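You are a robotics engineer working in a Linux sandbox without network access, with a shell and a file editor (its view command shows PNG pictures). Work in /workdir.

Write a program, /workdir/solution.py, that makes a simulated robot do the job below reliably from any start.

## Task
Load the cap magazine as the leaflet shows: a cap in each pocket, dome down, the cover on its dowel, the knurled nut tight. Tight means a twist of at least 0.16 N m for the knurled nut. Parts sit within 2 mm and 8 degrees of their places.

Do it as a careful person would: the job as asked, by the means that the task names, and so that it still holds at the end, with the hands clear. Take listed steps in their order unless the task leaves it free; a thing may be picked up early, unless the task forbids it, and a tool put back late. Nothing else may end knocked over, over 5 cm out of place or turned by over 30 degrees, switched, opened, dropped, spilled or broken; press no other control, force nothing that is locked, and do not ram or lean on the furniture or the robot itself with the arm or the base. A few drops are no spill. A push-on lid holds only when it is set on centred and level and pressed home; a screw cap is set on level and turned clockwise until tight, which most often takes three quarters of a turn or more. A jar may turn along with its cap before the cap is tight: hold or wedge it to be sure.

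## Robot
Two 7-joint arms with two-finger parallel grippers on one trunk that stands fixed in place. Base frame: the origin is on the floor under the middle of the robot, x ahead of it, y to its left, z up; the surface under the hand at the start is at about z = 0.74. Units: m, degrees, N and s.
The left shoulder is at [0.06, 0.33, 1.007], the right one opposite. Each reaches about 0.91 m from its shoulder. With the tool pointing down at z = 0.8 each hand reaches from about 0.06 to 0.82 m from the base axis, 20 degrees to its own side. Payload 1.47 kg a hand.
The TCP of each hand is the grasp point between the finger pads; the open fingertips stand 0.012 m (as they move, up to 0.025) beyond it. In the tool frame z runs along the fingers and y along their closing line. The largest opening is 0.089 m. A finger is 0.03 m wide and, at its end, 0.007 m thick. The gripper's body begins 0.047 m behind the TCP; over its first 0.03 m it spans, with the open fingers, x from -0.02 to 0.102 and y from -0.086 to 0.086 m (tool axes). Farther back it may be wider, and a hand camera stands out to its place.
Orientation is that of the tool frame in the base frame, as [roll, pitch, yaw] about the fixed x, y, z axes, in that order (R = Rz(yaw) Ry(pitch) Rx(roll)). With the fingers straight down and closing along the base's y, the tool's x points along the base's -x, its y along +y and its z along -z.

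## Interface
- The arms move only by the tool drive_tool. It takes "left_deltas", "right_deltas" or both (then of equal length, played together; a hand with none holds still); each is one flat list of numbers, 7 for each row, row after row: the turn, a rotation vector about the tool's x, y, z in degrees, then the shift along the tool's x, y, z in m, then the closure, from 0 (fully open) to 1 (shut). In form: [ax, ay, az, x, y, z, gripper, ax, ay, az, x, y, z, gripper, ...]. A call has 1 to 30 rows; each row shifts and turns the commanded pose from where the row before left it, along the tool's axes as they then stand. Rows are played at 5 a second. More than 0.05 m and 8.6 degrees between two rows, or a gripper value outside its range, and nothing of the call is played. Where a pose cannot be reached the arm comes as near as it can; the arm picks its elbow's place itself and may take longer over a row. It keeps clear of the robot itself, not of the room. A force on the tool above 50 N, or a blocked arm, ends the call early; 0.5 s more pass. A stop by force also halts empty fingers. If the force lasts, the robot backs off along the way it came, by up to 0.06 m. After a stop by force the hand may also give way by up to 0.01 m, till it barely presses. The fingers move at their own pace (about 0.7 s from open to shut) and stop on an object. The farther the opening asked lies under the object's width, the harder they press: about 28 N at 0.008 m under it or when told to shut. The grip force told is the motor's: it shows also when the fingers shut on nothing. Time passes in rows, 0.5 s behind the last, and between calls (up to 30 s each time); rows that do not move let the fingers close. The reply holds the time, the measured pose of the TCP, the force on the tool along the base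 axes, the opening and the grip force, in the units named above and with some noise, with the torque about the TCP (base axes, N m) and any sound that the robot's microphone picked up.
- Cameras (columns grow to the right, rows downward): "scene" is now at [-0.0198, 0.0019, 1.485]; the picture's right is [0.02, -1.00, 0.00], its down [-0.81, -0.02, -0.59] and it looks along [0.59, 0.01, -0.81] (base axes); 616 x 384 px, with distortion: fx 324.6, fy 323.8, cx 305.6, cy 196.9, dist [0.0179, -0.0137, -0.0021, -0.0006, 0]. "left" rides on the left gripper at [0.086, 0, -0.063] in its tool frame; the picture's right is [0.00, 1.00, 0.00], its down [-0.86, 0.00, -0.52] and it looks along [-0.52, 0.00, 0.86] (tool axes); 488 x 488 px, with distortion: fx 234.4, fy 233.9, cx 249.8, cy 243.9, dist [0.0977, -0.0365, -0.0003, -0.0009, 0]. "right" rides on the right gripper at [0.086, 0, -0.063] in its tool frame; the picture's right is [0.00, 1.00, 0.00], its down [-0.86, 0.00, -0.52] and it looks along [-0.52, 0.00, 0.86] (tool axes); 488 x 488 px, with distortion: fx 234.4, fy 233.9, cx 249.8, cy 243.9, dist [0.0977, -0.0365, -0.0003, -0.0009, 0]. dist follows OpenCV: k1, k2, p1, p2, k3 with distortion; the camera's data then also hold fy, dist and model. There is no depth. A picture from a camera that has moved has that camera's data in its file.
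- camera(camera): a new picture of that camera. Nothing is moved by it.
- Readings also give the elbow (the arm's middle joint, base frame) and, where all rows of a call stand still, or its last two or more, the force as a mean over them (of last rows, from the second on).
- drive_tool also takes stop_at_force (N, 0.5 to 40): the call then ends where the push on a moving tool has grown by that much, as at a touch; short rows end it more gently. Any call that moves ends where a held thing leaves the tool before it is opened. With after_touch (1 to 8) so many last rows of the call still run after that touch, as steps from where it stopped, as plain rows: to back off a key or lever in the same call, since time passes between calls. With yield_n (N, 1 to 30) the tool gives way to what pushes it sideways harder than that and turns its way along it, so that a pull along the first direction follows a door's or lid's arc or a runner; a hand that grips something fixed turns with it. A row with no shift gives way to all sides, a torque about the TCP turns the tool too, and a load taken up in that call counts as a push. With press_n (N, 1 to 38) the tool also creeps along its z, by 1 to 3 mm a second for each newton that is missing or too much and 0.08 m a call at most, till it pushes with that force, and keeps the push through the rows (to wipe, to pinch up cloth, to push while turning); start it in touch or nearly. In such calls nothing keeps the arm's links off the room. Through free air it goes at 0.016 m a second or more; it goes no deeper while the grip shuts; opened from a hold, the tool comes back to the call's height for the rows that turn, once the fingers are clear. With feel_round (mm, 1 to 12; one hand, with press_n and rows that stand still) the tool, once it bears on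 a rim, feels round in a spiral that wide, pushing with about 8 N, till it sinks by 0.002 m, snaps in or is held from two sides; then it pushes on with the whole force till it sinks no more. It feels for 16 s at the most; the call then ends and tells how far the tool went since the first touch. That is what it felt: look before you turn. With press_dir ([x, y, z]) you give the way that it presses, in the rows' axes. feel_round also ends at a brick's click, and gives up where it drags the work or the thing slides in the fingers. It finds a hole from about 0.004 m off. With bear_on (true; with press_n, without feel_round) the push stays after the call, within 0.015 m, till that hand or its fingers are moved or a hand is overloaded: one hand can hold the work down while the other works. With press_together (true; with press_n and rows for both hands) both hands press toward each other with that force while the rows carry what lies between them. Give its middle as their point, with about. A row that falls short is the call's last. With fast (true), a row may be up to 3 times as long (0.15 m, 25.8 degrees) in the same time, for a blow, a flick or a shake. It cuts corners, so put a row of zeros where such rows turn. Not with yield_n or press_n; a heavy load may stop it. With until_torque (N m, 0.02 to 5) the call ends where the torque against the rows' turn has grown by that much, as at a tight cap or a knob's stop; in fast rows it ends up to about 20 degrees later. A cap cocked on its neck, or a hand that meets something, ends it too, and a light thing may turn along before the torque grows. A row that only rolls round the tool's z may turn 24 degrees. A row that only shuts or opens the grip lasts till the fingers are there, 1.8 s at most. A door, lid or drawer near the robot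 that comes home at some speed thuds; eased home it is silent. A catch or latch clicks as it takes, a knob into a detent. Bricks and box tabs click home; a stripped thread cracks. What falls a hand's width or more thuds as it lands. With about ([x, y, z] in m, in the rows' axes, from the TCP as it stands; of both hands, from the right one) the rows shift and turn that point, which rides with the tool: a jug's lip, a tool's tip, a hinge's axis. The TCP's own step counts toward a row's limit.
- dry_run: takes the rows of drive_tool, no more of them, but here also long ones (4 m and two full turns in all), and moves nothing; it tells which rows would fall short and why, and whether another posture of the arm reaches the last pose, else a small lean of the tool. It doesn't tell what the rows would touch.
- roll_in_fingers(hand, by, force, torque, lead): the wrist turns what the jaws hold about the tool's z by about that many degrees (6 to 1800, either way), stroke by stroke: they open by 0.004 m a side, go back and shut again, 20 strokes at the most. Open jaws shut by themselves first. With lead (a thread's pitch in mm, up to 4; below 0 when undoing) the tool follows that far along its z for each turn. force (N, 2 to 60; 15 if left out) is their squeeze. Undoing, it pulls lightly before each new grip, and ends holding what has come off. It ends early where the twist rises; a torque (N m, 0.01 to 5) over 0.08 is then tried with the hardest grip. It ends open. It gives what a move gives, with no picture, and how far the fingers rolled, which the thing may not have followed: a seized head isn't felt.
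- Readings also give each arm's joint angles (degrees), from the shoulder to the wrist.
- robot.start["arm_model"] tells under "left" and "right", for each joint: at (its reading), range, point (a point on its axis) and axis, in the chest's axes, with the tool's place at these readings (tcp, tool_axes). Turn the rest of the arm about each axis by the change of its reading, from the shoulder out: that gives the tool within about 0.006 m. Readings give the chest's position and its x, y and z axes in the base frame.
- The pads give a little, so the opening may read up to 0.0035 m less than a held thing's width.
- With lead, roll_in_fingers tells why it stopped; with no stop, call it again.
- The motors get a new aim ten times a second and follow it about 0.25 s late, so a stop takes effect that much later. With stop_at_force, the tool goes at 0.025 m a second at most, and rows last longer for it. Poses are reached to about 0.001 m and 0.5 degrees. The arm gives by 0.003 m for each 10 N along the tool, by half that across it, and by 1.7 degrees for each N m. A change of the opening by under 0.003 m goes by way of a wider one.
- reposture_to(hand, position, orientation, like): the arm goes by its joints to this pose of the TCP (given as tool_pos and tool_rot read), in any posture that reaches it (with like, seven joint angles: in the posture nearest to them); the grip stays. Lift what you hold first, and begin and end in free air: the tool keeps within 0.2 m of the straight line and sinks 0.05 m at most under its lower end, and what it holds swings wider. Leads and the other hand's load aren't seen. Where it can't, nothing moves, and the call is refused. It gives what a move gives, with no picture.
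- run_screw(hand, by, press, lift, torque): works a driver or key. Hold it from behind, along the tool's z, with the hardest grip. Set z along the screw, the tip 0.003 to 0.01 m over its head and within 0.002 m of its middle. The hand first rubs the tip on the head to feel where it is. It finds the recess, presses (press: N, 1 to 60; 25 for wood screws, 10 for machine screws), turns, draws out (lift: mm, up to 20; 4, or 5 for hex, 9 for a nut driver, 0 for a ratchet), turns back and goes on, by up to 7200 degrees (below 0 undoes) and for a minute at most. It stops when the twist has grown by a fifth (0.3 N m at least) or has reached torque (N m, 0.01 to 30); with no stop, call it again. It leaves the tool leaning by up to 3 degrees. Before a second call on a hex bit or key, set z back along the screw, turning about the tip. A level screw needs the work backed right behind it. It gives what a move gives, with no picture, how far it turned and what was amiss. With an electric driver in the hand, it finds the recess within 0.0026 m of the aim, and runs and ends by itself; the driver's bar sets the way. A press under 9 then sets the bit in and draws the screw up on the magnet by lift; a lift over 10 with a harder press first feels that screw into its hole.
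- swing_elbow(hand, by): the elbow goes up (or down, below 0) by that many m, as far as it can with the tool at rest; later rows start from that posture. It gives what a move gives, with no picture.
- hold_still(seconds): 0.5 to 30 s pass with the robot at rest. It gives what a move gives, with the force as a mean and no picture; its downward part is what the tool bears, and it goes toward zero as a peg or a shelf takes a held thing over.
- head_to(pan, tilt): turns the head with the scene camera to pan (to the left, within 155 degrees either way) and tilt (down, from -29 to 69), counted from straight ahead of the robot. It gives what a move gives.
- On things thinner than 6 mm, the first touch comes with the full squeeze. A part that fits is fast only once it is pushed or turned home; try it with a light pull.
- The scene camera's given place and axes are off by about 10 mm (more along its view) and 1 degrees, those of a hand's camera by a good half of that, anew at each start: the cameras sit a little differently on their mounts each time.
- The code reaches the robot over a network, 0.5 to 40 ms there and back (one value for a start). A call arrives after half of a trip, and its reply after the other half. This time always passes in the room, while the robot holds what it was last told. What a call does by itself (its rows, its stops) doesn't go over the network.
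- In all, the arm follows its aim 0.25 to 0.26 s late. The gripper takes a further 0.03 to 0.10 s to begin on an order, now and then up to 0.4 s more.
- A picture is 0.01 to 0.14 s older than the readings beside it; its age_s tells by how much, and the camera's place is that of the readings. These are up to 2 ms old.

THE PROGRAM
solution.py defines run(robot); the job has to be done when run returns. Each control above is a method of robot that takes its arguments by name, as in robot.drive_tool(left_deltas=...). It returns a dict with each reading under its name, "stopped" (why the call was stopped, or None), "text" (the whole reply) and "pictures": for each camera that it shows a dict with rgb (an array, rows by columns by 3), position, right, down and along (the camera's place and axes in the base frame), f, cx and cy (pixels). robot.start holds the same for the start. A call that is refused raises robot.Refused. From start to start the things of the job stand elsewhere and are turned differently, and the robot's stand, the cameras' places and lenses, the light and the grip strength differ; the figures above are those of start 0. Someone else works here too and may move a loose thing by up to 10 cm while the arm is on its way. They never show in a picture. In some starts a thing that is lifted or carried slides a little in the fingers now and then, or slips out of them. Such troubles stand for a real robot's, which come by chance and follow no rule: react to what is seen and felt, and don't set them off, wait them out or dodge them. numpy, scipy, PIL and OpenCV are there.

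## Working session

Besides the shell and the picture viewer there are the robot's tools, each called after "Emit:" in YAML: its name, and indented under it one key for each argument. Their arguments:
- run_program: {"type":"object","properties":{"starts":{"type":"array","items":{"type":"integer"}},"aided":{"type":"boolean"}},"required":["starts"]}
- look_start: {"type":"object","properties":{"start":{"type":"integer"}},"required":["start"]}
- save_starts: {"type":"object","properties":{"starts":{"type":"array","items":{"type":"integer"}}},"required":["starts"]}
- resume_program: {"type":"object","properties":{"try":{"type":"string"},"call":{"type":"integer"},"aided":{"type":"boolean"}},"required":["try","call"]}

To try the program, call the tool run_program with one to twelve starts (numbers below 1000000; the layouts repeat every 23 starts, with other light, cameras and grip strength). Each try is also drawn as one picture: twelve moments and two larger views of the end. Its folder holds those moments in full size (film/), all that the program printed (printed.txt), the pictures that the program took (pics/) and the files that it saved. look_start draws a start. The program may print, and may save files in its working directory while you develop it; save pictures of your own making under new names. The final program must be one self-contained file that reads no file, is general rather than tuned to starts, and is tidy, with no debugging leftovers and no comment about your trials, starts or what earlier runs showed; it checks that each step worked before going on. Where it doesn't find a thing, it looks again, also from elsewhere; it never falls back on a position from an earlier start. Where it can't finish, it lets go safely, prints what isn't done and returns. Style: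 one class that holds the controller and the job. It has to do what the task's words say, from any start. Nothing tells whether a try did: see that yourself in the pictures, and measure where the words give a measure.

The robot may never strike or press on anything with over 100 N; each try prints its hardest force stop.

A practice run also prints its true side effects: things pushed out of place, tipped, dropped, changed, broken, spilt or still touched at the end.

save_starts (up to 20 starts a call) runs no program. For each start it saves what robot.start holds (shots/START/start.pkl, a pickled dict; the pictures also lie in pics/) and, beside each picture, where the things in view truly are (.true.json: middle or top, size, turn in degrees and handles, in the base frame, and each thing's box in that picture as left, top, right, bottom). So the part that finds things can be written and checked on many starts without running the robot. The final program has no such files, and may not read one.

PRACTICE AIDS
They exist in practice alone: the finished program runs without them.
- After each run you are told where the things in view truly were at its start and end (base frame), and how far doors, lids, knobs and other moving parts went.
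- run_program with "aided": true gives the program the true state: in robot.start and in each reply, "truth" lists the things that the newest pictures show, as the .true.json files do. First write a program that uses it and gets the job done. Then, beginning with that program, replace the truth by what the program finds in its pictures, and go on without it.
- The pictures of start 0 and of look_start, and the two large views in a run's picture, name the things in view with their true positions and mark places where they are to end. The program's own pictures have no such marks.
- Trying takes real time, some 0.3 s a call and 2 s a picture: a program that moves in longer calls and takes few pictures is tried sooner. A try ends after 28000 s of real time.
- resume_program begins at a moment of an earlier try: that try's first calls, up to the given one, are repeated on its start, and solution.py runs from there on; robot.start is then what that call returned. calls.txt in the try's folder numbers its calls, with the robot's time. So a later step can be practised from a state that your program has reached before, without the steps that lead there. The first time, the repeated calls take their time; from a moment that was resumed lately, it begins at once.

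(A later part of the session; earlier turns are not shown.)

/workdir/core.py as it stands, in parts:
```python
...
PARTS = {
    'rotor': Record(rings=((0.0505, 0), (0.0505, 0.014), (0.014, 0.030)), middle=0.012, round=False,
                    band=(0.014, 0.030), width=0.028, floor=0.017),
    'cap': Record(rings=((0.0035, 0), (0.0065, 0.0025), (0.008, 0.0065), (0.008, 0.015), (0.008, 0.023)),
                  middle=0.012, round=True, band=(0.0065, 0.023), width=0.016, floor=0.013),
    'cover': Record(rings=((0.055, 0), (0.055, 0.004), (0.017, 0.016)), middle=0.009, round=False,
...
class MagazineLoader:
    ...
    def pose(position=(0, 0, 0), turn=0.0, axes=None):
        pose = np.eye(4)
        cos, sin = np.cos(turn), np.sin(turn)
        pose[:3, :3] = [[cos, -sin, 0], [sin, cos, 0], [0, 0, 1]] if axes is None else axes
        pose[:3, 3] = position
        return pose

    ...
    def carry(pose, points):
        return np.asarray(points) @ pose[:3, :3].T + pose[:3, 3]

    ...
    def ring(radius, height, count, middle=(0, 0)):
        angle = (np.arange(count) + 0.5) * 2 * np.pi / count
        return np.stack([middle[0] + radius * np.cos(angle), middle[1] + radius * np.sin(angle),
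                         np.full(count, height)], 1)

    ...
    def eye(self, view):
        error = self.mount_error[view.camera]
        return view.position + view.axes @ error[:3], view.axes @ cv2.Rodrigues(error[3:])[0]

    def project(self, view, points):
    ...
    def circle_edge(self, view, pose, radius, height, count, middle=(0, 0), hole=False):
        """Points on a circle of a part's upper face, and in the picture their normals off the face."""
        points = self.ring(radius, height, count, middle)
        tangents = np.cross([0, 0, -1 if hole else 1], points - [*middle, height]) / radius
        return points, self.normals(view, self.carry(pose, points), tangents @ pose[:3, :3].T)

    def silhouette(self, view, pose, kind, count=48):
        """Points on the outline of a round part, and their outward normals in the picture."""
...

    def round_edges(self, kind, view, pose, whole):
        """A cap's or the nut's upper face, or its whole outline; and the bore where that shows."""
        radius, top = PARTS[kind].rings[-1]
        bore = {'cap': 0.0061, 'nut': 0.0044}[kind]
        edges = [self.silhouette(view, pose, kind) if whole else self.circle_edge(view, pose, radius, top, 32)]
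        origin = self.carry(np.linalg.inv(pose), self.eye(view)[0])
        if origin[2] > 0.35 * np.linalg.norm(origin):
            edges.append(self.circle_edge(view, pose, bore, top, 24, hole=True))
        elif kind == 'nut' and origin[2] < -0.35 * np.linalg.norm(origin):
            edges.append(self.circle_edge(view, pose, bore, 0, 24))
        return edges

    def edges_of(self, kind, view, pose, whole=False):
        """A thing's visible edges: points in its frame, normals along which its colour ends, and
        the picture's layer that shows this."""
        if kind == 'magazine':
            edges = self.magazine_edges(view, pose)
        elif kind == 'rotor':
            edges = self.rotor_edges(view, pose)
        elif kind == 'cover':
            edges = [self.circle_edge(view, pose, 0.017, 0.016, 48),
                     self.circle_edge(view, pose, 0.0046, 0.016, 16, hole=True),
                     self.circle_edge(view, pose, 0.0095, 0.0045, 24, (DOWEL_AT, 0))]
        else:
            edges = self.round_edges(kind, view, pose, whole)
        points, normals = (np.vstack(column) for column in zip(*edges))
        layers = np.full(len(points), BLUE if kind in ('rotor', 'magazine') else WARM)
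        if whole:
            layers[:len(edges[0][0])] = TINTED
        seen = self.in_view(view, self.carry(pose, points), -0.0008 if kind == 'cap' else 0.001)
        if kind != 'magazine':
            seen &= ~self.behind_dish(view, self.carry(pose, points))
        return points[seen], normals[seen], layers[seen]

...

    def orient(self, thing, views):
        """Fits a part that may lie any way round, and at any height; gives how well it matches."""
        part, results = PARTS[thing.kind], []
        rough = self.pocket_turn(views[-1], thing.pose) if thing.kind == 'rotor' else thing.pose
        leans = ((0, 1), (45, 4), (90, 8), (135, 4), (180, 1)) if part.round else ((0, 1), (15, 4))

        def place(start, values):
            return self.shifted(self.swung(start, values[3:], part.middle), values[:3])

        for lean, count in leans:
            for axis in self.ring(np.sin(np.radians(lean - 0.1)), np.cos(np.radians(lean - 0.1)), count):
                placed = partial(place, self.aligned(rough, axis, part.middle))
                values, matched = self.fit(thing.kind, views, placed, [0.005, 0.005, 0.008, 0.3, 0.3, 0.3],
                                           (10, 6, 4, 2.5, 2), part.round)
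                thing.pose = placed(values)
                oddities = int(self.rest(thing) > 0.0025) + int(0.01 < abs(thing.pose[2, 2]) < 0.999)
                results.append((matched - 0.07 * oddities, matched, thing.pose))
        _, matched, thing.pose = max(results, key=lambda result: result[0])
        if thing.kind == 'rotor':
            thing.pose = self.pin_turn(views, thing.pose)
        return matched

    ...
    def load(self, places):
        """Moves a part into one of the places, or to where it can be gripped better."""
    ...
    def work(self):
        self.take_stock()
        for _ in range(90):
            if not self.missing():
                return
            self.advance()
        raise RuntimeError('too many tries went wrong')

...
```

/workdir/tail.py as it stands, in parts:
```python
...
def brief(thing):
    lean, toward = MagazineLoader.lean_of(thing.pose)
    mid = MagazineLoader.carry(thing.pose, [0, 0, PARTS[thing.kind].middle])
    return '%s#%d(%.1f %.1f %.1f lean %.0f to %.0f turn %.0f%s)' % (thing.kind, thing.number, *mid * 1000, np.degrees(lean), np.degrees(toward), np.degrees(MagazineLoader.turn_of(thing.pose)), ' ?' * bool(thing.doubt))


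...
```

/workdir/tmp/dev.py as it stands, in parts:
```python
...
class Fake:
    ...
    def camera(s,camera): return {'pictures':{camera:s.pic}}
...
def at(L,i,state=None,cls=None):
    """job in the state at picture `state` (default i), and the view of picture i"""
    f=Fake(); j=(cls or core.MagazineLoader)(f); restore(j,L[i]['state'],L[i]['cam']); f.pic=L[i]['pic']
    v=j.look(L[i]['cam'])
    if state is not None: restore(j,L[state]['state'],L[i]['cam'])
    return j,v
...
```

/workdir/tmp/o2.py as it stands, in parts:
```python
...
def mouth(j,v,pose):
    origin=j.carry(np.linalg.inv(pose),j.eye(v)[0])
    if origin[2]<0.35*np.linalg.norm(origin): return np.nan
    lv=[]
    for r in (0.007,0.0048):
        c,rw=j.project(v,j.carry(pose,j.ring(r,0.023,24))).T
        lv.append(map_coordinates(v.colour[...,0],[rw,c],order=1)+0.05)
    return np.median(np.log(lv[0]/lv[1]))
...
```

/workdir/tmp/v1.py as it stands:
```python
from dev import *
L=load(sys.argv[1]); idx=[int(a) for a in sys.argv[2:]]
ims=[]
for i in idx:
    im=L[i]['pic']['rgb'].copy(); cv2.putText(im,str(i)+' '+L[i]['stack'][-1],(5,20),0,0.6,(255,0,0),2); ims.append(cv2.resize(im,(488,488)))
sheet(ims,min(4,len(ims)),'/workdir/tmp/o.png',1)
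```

```bash
cd /workdir; python3 - <<'EOF'
p='src/2_see.py'; s=open(p).read()
old=s[s.index("    def round_edges("):s.index("    def edges_of(")]
new='''    def facing(self, view, pose):
        """The cosine between a part's axis and the way to the camera."""
        origin = self.carry(np.linalg.inv(pose), self.eye(view)[0])
        return origin[2] / np.linalg.norm(origin)

    def round_edges(self, kind, view, pose, whole):
        """A cap's or the nut's upper face, or its whole outline; and the bore where that shows."""
        radius, top = PARTS[kind].rings[-1]
        edges = [self.silhouette(view, pose, kind) if whole else self.circle_edge(view, pose, radius, top, 32)]
        if kind == 'cap':
            if self.facing(view, pose) > 0.35 and not whole:
                edges.append(self.circle_edge(view, pose, 0.0061, top, 24, hole=True))
        elif self.facing(view, pose) > 0.35:
            edges.append(self.circle_edge(view, pose, 0.0044, top, 24, hole=True))
        elif self.facing(view, pose) < -0.35:
            edges.append(self.circle_edge(view, pose, 0.0044, 0, 24))
        return edges

'''
s=s.replace(old,new)
open(p,'w').write(s)
p='src/3_parts.py'; s=open(p).read()
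s=s.replace('''    def orient(self, thing, views):''','''    def mouth(self, view, pose):
        """How much brighter a cap's rim shows than its bore; nought where the mouth faces away."""
        if self.facing(view, pose) < 0.35:
            return 0.0
        rings = [self.carry(pose, self.ring(radius, PARTS['cap'].band[1], 24)) for radius in (0.007, 0.0048)]
        rim, bore = (map_coordinates(view.colour[..., 0], self.project(view, ring).T[::-1], order=1) for ring in rings)
        return np.clip(np.median(np.log((rim + 0.05) / (bore + 0.05))), -1, 1)

    def orient(self, thing, views):''')
s=s.replace('''                results.append((matched - 0.07 * oddities, matched, thing.pose))
''','''                hollow = np.mean([self.mouth(view, thing.pose) for view in views]) if thing.kind == 'cap' else 0
                results.append((matched + 0.2 * hollow - 0.07 * oddities, matched, thing.pose))
''')
open(p,'w').write(s)
p='src/5_job.py'; s=open(p).read()
s=s.replace("range(90)","range(150)")
open(p,'w').write(s)
EOF
cat > build.sh <<'EOF'
cd /workdir; cat src/[1-5]*.py > core.py; cat core.py tail.py > solution.py; python3 -c "import solution"
EOF
sh build.sh; cd tmp; cat > o4.py <<'EOF'
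from dev import *
cases=[('012_start3',(66,67,30),(.598,.303)),('014_start7',(56,68,69),(.474,-.18)),('014_start9',(31,68,69),(.689,.066)),('014_start8',(41,42,68,69),(.521,-.033)),('014_start8',(51,52,51),(.608,-.422)),
('015_start7',(50,51,52),None),('015_start7',(42,43,44),None),('015_start3',(39,40,41),None),('015_start3',(61,62,63),None),('015_start3',(54,55,56),None)]
for r,idx,xy in cases:
    L=load(r); views=[at(L,i)[1] for i in idx]; j,v=at(L,idx[-1])
    thing=Record(number=99,kind='cap',pose=j.pose([*xy,j.bench]),doubt=True,failures=[]) if xy else [t for t in j.loose.values() if t.doubt][0]
    if xy: j.loose={}
    m=j.orient(thing,views); print(r,brief(thing),round(m,2))
EOF
python3 o4.py
```

```text
012_start3 cap#99(594.3 304.5 748.5 lean 90 to -28 turn 62 ?) 0.98
014_start7 cap#99(473.0 -179.5 748.4 lean 90 to 129 turn 39 ?) 0.98
014_start9 cap#99(690.8 65.1 749.0 lean 90 to -47 turn 43 ?) 0.97
014_start8 cap#99(521.3 -33.4 751.1 lean 180 to 0 turn 46 ?) 1.0
014_start8 cap#99(608.7 -422.8 748.1 lean 90 to -71 turn 19 ?) 1.0
015_start7 cap#14(692.7 -235.7 752.3 lean 0 to 0 turn 7 ?) 0.86
015_start7 cap#13(672.7 -73.2 748.3 lean 90 to 31 turn -59 ?) 1.0
015_start3 cap#12(637.6 182.1 752.9 lean 26 to -175 turn 3 ?) 1.0
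015_start3 cap#14(634.2 -243.0 759.3 lean 47 to 114 turn 14 ?) 1.0
015_start3 cap#13(643.3 -62.7 748.5 lean 90 to 90 turn -0 ?) 0.99
```

Emit:
run_program:
  starts: [3,7,6,8,9,11,12,13]
  aided: true

```text
start 3: the program ran to its end; ended at 623 s after 350 calls; force stops 0; side effects: none; picture: runs/016_start3/film.png
truly, at the start (base frame, m): blue rotor middle [0.503, 0.221, 0.755], turned -111.0 degrees; clear cover middle [0.643, 0.384, 0.748], turned 10.0 degrees; domed copper cap middle [0.669, 0.263, 0.751], turned 5.0 degrees; domed copper cap middle [0.419, -0.227, 0.751], turned 24.0 degrees; domed copper cap middle [0.53, -0.166, 0.751], turned 63.0 degrees; domed copper cap middle [0.511, 0.071, 0.751], turned 118.0 degrees; domed copper cap middle [0.665, -0.329, 0.751], turned -51.0 degrees; domed copper cap middle [0.785, 0.004, 0.751], turned -3.0 degrees; domed copper cap middle [0.644, 0.183, 0.751], turned 158.0 degrees; domed copper cap middle [0.666, -0.152, 0.751], turned -52.0 degrees; knurled nut middle [0.75, 0.211, 0.749], turned -60.0 degrees
truly, at the end (base frame, m): blue rotor middle [0.625, 0.05, 0.789], turned -90.0 degrees; clear cover middle [0.636, 0.05, 0.812], turned -90.0 degrees; domed copper cap middle [0.64, 0.086, 0.785], turned -14.0 degrees; domed copper cap middle [0.61, 0.014, 0.785], turned -1.0 degrees; domed copper cap middle [0.589, 0.036, 0.785], turned 9.0 degrees; domed copper cap middle [0.661, 0.035, 0.785], turned -168.0 degrees; domed copper cap middle [0.64, 0.014, 0.785], turned 38.0 degrees; domed copper cap middle [0.661, 0.065, 0.785], turned 105.0 degrees; domed copper cap middle [0.61, 0.086, 0.785], turned -77.0 degrees; knurled nut middle [0.625, 0.05, 0.829],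 turned -56.0 degrees
real 690 pics 82

start 7: the program ran to its end; ended at 458 s after 299 calls; force stops 0; side effects: none; picture: runs/016_start7/film.png
truly, at the start (base frame, m): blue rotor middle [0.446, 0.049, 0.755], turned 65.0 degrees; clear cover middle [0.658, 0.295, 0.748], turned -24.0 degrees; domed copper cap middle [0.698, -0.268, 0.751], turned -19.0 degrees; domed copper cap middle [0.434, -0.375, 0.751], turned 122.0 degrees; domed copper cap middle [0.523, -0.49, 0.751], turned 175.0 degrees; domed copper cap middle [0.716, -0.195, 0.751], turned 46.0 degrees; domed copper cap middle [0.734, -0.039, 0.751], turned -87.0 degrees; domed copper cap middle [0.554, 0.037, 0.751], turned 64.0 degrees; domed copper cap middle [0.703, -0.147, 0.751], turned -172.0 degrees; domed copper cap middle [0.488, -0.199, 0.751], turned -84.0 degrees; knurled nut middle [0.587, 0.087, 0.749], turned 128.0 degrees
truly, at the end (base frame, m): blue rotor middle [0.575, -0.1, 0.789], turned 90.0 degrees; clear cover middle [0.658, 0.295, 0.748], turned -24.0 degrees; domed copper cap middle [0.611, -0.085, 0.785], turned -132.0 degrees; domed copper cap middle [0.56, -0.136, 0.785], turned 111.0 degrees; domed copper cap middle [0.542, -0.23, 0.748], turned -176.0 degrees; domed copper cap middle [0.611, -0.114, 0.785], turned 41.0 degrees; domed copper cap middle [0.59, -0.064, 0.785], turned -97.0 degrees; domed copper cap middle [0.56, -0.064, 0.785], turned 70.0 degrees; domed copper cap middle [0.59, -0.135, 0.785], turned 152.0 degrees; domed copper cap middle [0.539, -0.085, 0.785], turned -75.0 degrees; knurled nut middle [0.587, 0.087, 0.749], turned 128.0 degrees
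Not done (the cap could not be gripped): 1 cap, 1 cover, 1 nut
real 508 pics 86

start 6: the program ran to its end; ended at 605 s after 340 calls; force stops 0; side effects: none; picture: runs/016_start6/film.png
truly, at the start (base frame, m): blue rotor middle [0.527, 0.346, 0.755], turned 179.0 degrees; clear cover middle [0.786, 0.3, 0.748], turned 10.0 degrees; domed copper cap middle [0.782, -0.065, 0.751], turned -138.0 degrees; domed copper cap middle [0.438, -0.198, 0.751], turned 51.0 degrees; domed copper cap middle [0.511, 0.077, 0.751], turned 18.0 degrees; domed copper cap middle [0.812, -0.163, 0.751], turned 170.0 degrees; domed copper cap middle [0.555, 0.15, 0.751], turned 89.0 degrees; domed copper cap middle [0.741, -0.291, 0.751], turned 52.0 degrees; domed copper cap middle [0.452, -0.261, 0.751], turned -48.0 degrees; domed copper cap middle [0.553, -0.185, 0.751], turned 30.0 degrees; knurled nut middle [0.66, 0.205, 0.749], turned 69.0 degrees
truly, at the end (base frame, m): blue rotor middle [0.625, 0.05, 0.789], turned 89.0 degrees; clear cover middle [0.636, 0.05, 0.812], turned -90.0 degrees; domed copper cap middle [0.64, 0.014, 0.786], turned -121.0 degrees; domed copper cap middle [0.61, 0.014, 0.785], turned 25.0 degrees; domed copper cap middle [0.661, 0.035, 0.786], turned 122.0 degrees; domed copper cap middle [0.64, 0.086, 0.785], turned 154.0 degrees; domed copper cap middle [0.661, 0.065, 0.785], turned 90.0 degrees; domed copper cap middle [0.61, 0.087, 0.786], turned 78.0 degrees; domed copper cap middle [0.589, 0.036, 0.785], turned 37.0 degrees; domed copper cap middle [0.589, 0.065, 0.785], turned 87.0 degrees; knurled nut middle [0.625, 0.05, 0.829], turned 58.0 degrees
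real 639 pics 75

start 8: the program ran to its end; ended at 568 s after 377 calls; force stops 0; side effects: none; picture: runs/016_start8/film.png
truly, at the start (base frame, m): blue rotor middle [0.622, 0.166, 0.755], turned -109.0 degrees; clear cover middle [0.672, 0.356, 0.748], turned -79.0 degrees; domed copper cap middle [0.38, -0.241, 0.751], turned 127.0 degrees; domed copper cap middle [0.781, 0.044, 0.751], turned 6.0 degrees; domed copper cap middle [0.77, -0.345, 0.751], turned -7.0 degrees; domed copper cap middle [0.636, -0.166, 0.751], turned 60.0 degrees; domed copper cap middle [0.472, 0.058, 0.751], turned 98.0 degrees; domed copper cap middle [0.522, -0.2, 0.751], turned -100.0 degrees; domed copper cap middle [0.601, -0.397, 0.751], turned 101.0 degrees; domed copper cap middle [0.514, -0.075, 0.751], turned -53.0 degrees; knurled nut middle [0.734, -0.138, 0.749], turned 172.0 degrees
truly, at the end (base frame, m): blue rotor middle [0.625, -0.05, 0.789], turned -90.0 degrees; clear cover middle [0.672, 0.356, 0.748], turned -79.0 degrees; domed copper cap middle [0.589, -0.035, 0.785], turned 167.0 degrees; domed copper cap middle [0.668, 0.011, 0.76], turned 84.0 degrees; domed copper cap middle [0.64, -0.086, 0.785], turned 79.0 degrees; domed copper cap middle [0.61, -0.086, 0.785], turned 37.0 degrees; domed copper cap middle [0.64, -0.014, 0.785], turned -125.0 degrees; domed copper cap middle [0.61, -0.014, 0.785], turned 3.0 degrees; domed copper cap middle [0.661, -0.065, 0.786], turned -46.0 degrees; knurled nut middle [0.734, -0.138, 0.749], turned 172.0 degrees
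Not done (the cap could not be gripped): 1 cap, 1 cover, 1 nut
real 636 pics 100

start 9: the program ran to its end; ended at 607 s after 322 calls; force stops 0; side effects: none; picture: runs/016_start9/film.png
truly, at the start (base frame, m): blue rotor middle [0.516, 0.122, 0.755], turned -14.0 degrees; clear cover middle [0.509, 0.286, 0.748], turned 81.0 degrees; domed copper cap middle [0.671, 0.089, 0.751], turned -161.0 degrees; domed copper cap middle [0.747, -0.115, 0.751], turned -167.0 degrees; domed copper cap middle [0.415, -0.293, 0.751], turned -101.0 degrees; domed copper cap middle [0.453, -0.078, 0.751], turned 22.0 degrees; domed copper cap middle [0.492, -0.252, 0.751], turned -28.0 degrees; domed copper cap middle [0.775, -0.23, 0.751], turned 148.0 degrees; domed copper cap middle [0.728, -0.253, 0.751], turned 82.0 degrees; domed copper cap middle [0.464, -0.141, 0.751], turned 165.0 degrees; knurled nut middle [0.491, 0.007, 0.749], turned 140.0 degrees
truly, at the end (base frame, m): blue rotor middle [0.625, -0.05, 0.789], turned -89.0 degrees; clear cover middle [0.636, -0.05, 0.812], turned -90.0 degrees; domed copper cap middle [0.64, -0.014, 0.785], turned -176.0 degrees; domed copper cap middle [0.64, -0.086, 0.785], turned -161.0 degrees; domed copper cap middle [0.589, -0.065, 0.785], turned -4.0 degrees; domed copper cap middle [0.589, -0.035, 0.785], turned 44.0 degrees; domed copper cap middle [0.61, -0.014, 0.786], turned -13.0 degrees; domed copper cap middle [0.661, -0.035, 0.785], turned -100.0 degrees; domed copper cap middle [0.661, -0.065, 0.785], turned 98.0 degrees; domed copper cap middle [0.61, -0.086, 0.785], turned 124.0 degrees; knurled nut middle [0.625, -0.05, 0.829], turned 122.0 degrees
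real 683 pics 68

start 11: the program ran to its end; ended at 681 s after 382 calls; force stops 0; side effects: none; picture: runs/016_start11/film.png
truly, at the start (base frame, m): blue rotor middle [0.774, 0.254, 0.755], turned -129.0 degrees; clear cover middle [0.435, 0.245, 0.748], turned -135.0 degrees; domed copper cap middle [0.738, -0.075, 0.751], turned 14.0 degrees; domed copper cap middle [0.488, -0.187, 0.751], turned 159.0 degrees; domed copper cap middle [0.74, -0.235, 0.751], turned 147.0 degrees; domed copper cap middle [0.78, -0.241, 0.751], turned -161.0 degrees; domed copper cap middle [0.787, -0.14, 0.751], turned 88.0 degrees; domed copper cap middle [0.698, 0.091, 0.751], turned 36.0 degrees; domed copper cap middle [0.612, -0.161, 0.751], turned -89.0 degrees; domed copper cap middle [0.497, -0.065, 0.751], turned -103.0 degrees; knurled nut middle [0.64, 0.091, 0.749], turned 117.0 degrees
truly, at the end (base frame, m): blue rotor middle [0.625, -0.05, 0.789], turned -90.0 degrees; clear cover middle [0.635, -0.05, 0.812], turned -90.0 degrees; domed copper cap middle [0.661, -0.065, 0.785], turned 73.0 degrees; domed copper cap middle [0.589, -0.065, 0.785], turned -114.0 degrees; domed copper cap middle [0.589, -0.035, 0.786], turned -169.0 degrees; domed copper cap middle [0.661, -0.035, 0.786], turned -41.0 degrees; domed copper cap middle [0.64, -0.086, 0.785], turned 98.0 degrees; domed copper cap middle [0.61, -0.086, 0.785], turned -102.0 degrees; domed copper cap middle [0.61, -0.014, 0.785], turned -101.0 degrees; knurled nut middle [0.625, -0.05, 0.829], turned -61.0 degrees
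real 756 pics 93

start 12: the program ran to its end; ended at 631 s after 357 calls; force stops 0; side effects: none; picture: runs/016_start12/film.png
truly, at the start (base frame, m): blue rotor middle [0.486, 0.277, 0.755], turned -20.0 degrees; clear cover middle [0.662, 0.313, 0.748], turned -176.0 degrees; domed copper cap middle [0.727, -0.235, 0.751], turned -34.0 degrees; domed copper cap middle [0.476, 0.116, 0.751], turned 178.0 degrees; domed copper cap middle [0.52, -0.143, 0.751], turned -140.0 degrees; domed copper cap middle [0.763, -0.118, 0.751], turned 165.0 degrees; domed copper cap middle [0.655, -0.256, 0.751], turned -76.0 degrees; domed copper cap middle [0.728, 0.214, 0.751], turned -153.0 degrees; domed copper cap middle [0.694, -0.09, 0.751], turned -117.0 degrees; domed copper cap middle [0.536, -0.041, 0.751], turned 121.0 degrees; knurled nut middle [0.768, 0.06, 0.749], turned 29.0 degrees
truly, at the end (base frame, m): blue rotor middle [0.625, 0.1, 0.789], turned -90.0 degrees; clear cover middle [0.635, 0.1, 0.812], turned -90.0 degrees; domed copper cap middle [0.589, 0.115, 0.785], turned 11.0 degrees; domed copper cap middle [0.661, 0.115, 0.785], turned 149.0 degrees; domed copper cap middle [0.64, 0.064, 0.785], turned -177.0 degrees; domed copper cap middle [0.589, 0.085, 0.785], turned 26.0 degrees; domed copper cap middle [0.64, 0.136, 0.785], turned 143.0 degrees; domed copper cap middle [0.661, 0.085, 0.785], turned -57.0 degrees; domed copper cap middle [0.61, 0.064, 0.785], turned 113.0 degrees; knurled nut middle [0.625, 0.1, 0.829], turned -32.0 degrees
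real 691 pics 73

start 13: the program ran to its end; ended at 566 s after 323 calls; force stops 0; side effects: none; picture: runs/016_start13/film.png
truly, at the start (base frame, m): blue rotor middle [0.605, 0.319, 0.755], turned 78.0 degrees; clear cover middle [0.773, 0.388, 0.748], turned -10.0 degrees; domed copper cap middle [0.673, -0.156, 0.751], turned 58.0 degrees; domed copper cap middle [0.704, -0.024, 0.751], turned -6.0 degrees; domed copper cap middle [0.724, -0.148, 0.751], turned -106.0 degrees; domed copper cap middle [0.512, -0.037, 0.751], turned 52.0 degrees; domed copper cap middle [0.7, -0.108, 0.751], turned 86.0 degrees; domed copper cap middle [0.542, 0.209, 0.751], turned -32.0 degrees; domed copper cap middle [0.467, 0.14, 0.751], turned -150.0 degrees; domed copper cap middle [0.745, 0.047, 0.751], turned 47.0 degrees; knurled nut middle [0.737, 0.212, 0.749], turned -155.0 degrees
truly, at the end (base frame, m): blue rotor middle [0.625, 0.1, 0.789], turned 90.0 degrees; clear cover middle [0.635, 0.1, 0.812], turned -90.0 degrees; domed copper cap middle [0.589, 0.085, 0.785], turned -20.0 degrees; domed copper cap middle [0.661, 0.085, 0.785], turned -102.0 degrees; domed copper cap middle [0.589, 0.115, 0.785], turned -64.0 degrees; domed copper cap middle [0.61, 0.064, 0.785], turned 78.0 degrees; domed copper cap middle [0.661, 0.115, 0.785], turned 85.0 degrees; domed copper cap middle [0.64, 0.064, 0.786], turned 26.0 degrees; domed copper cap middle [0.64, 0.136, 0.785], turned 41.0 degrees; knurled nut middle [0.625, 0.1, 0.829], turned 152.0 degrees
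real 602 pics 68
```

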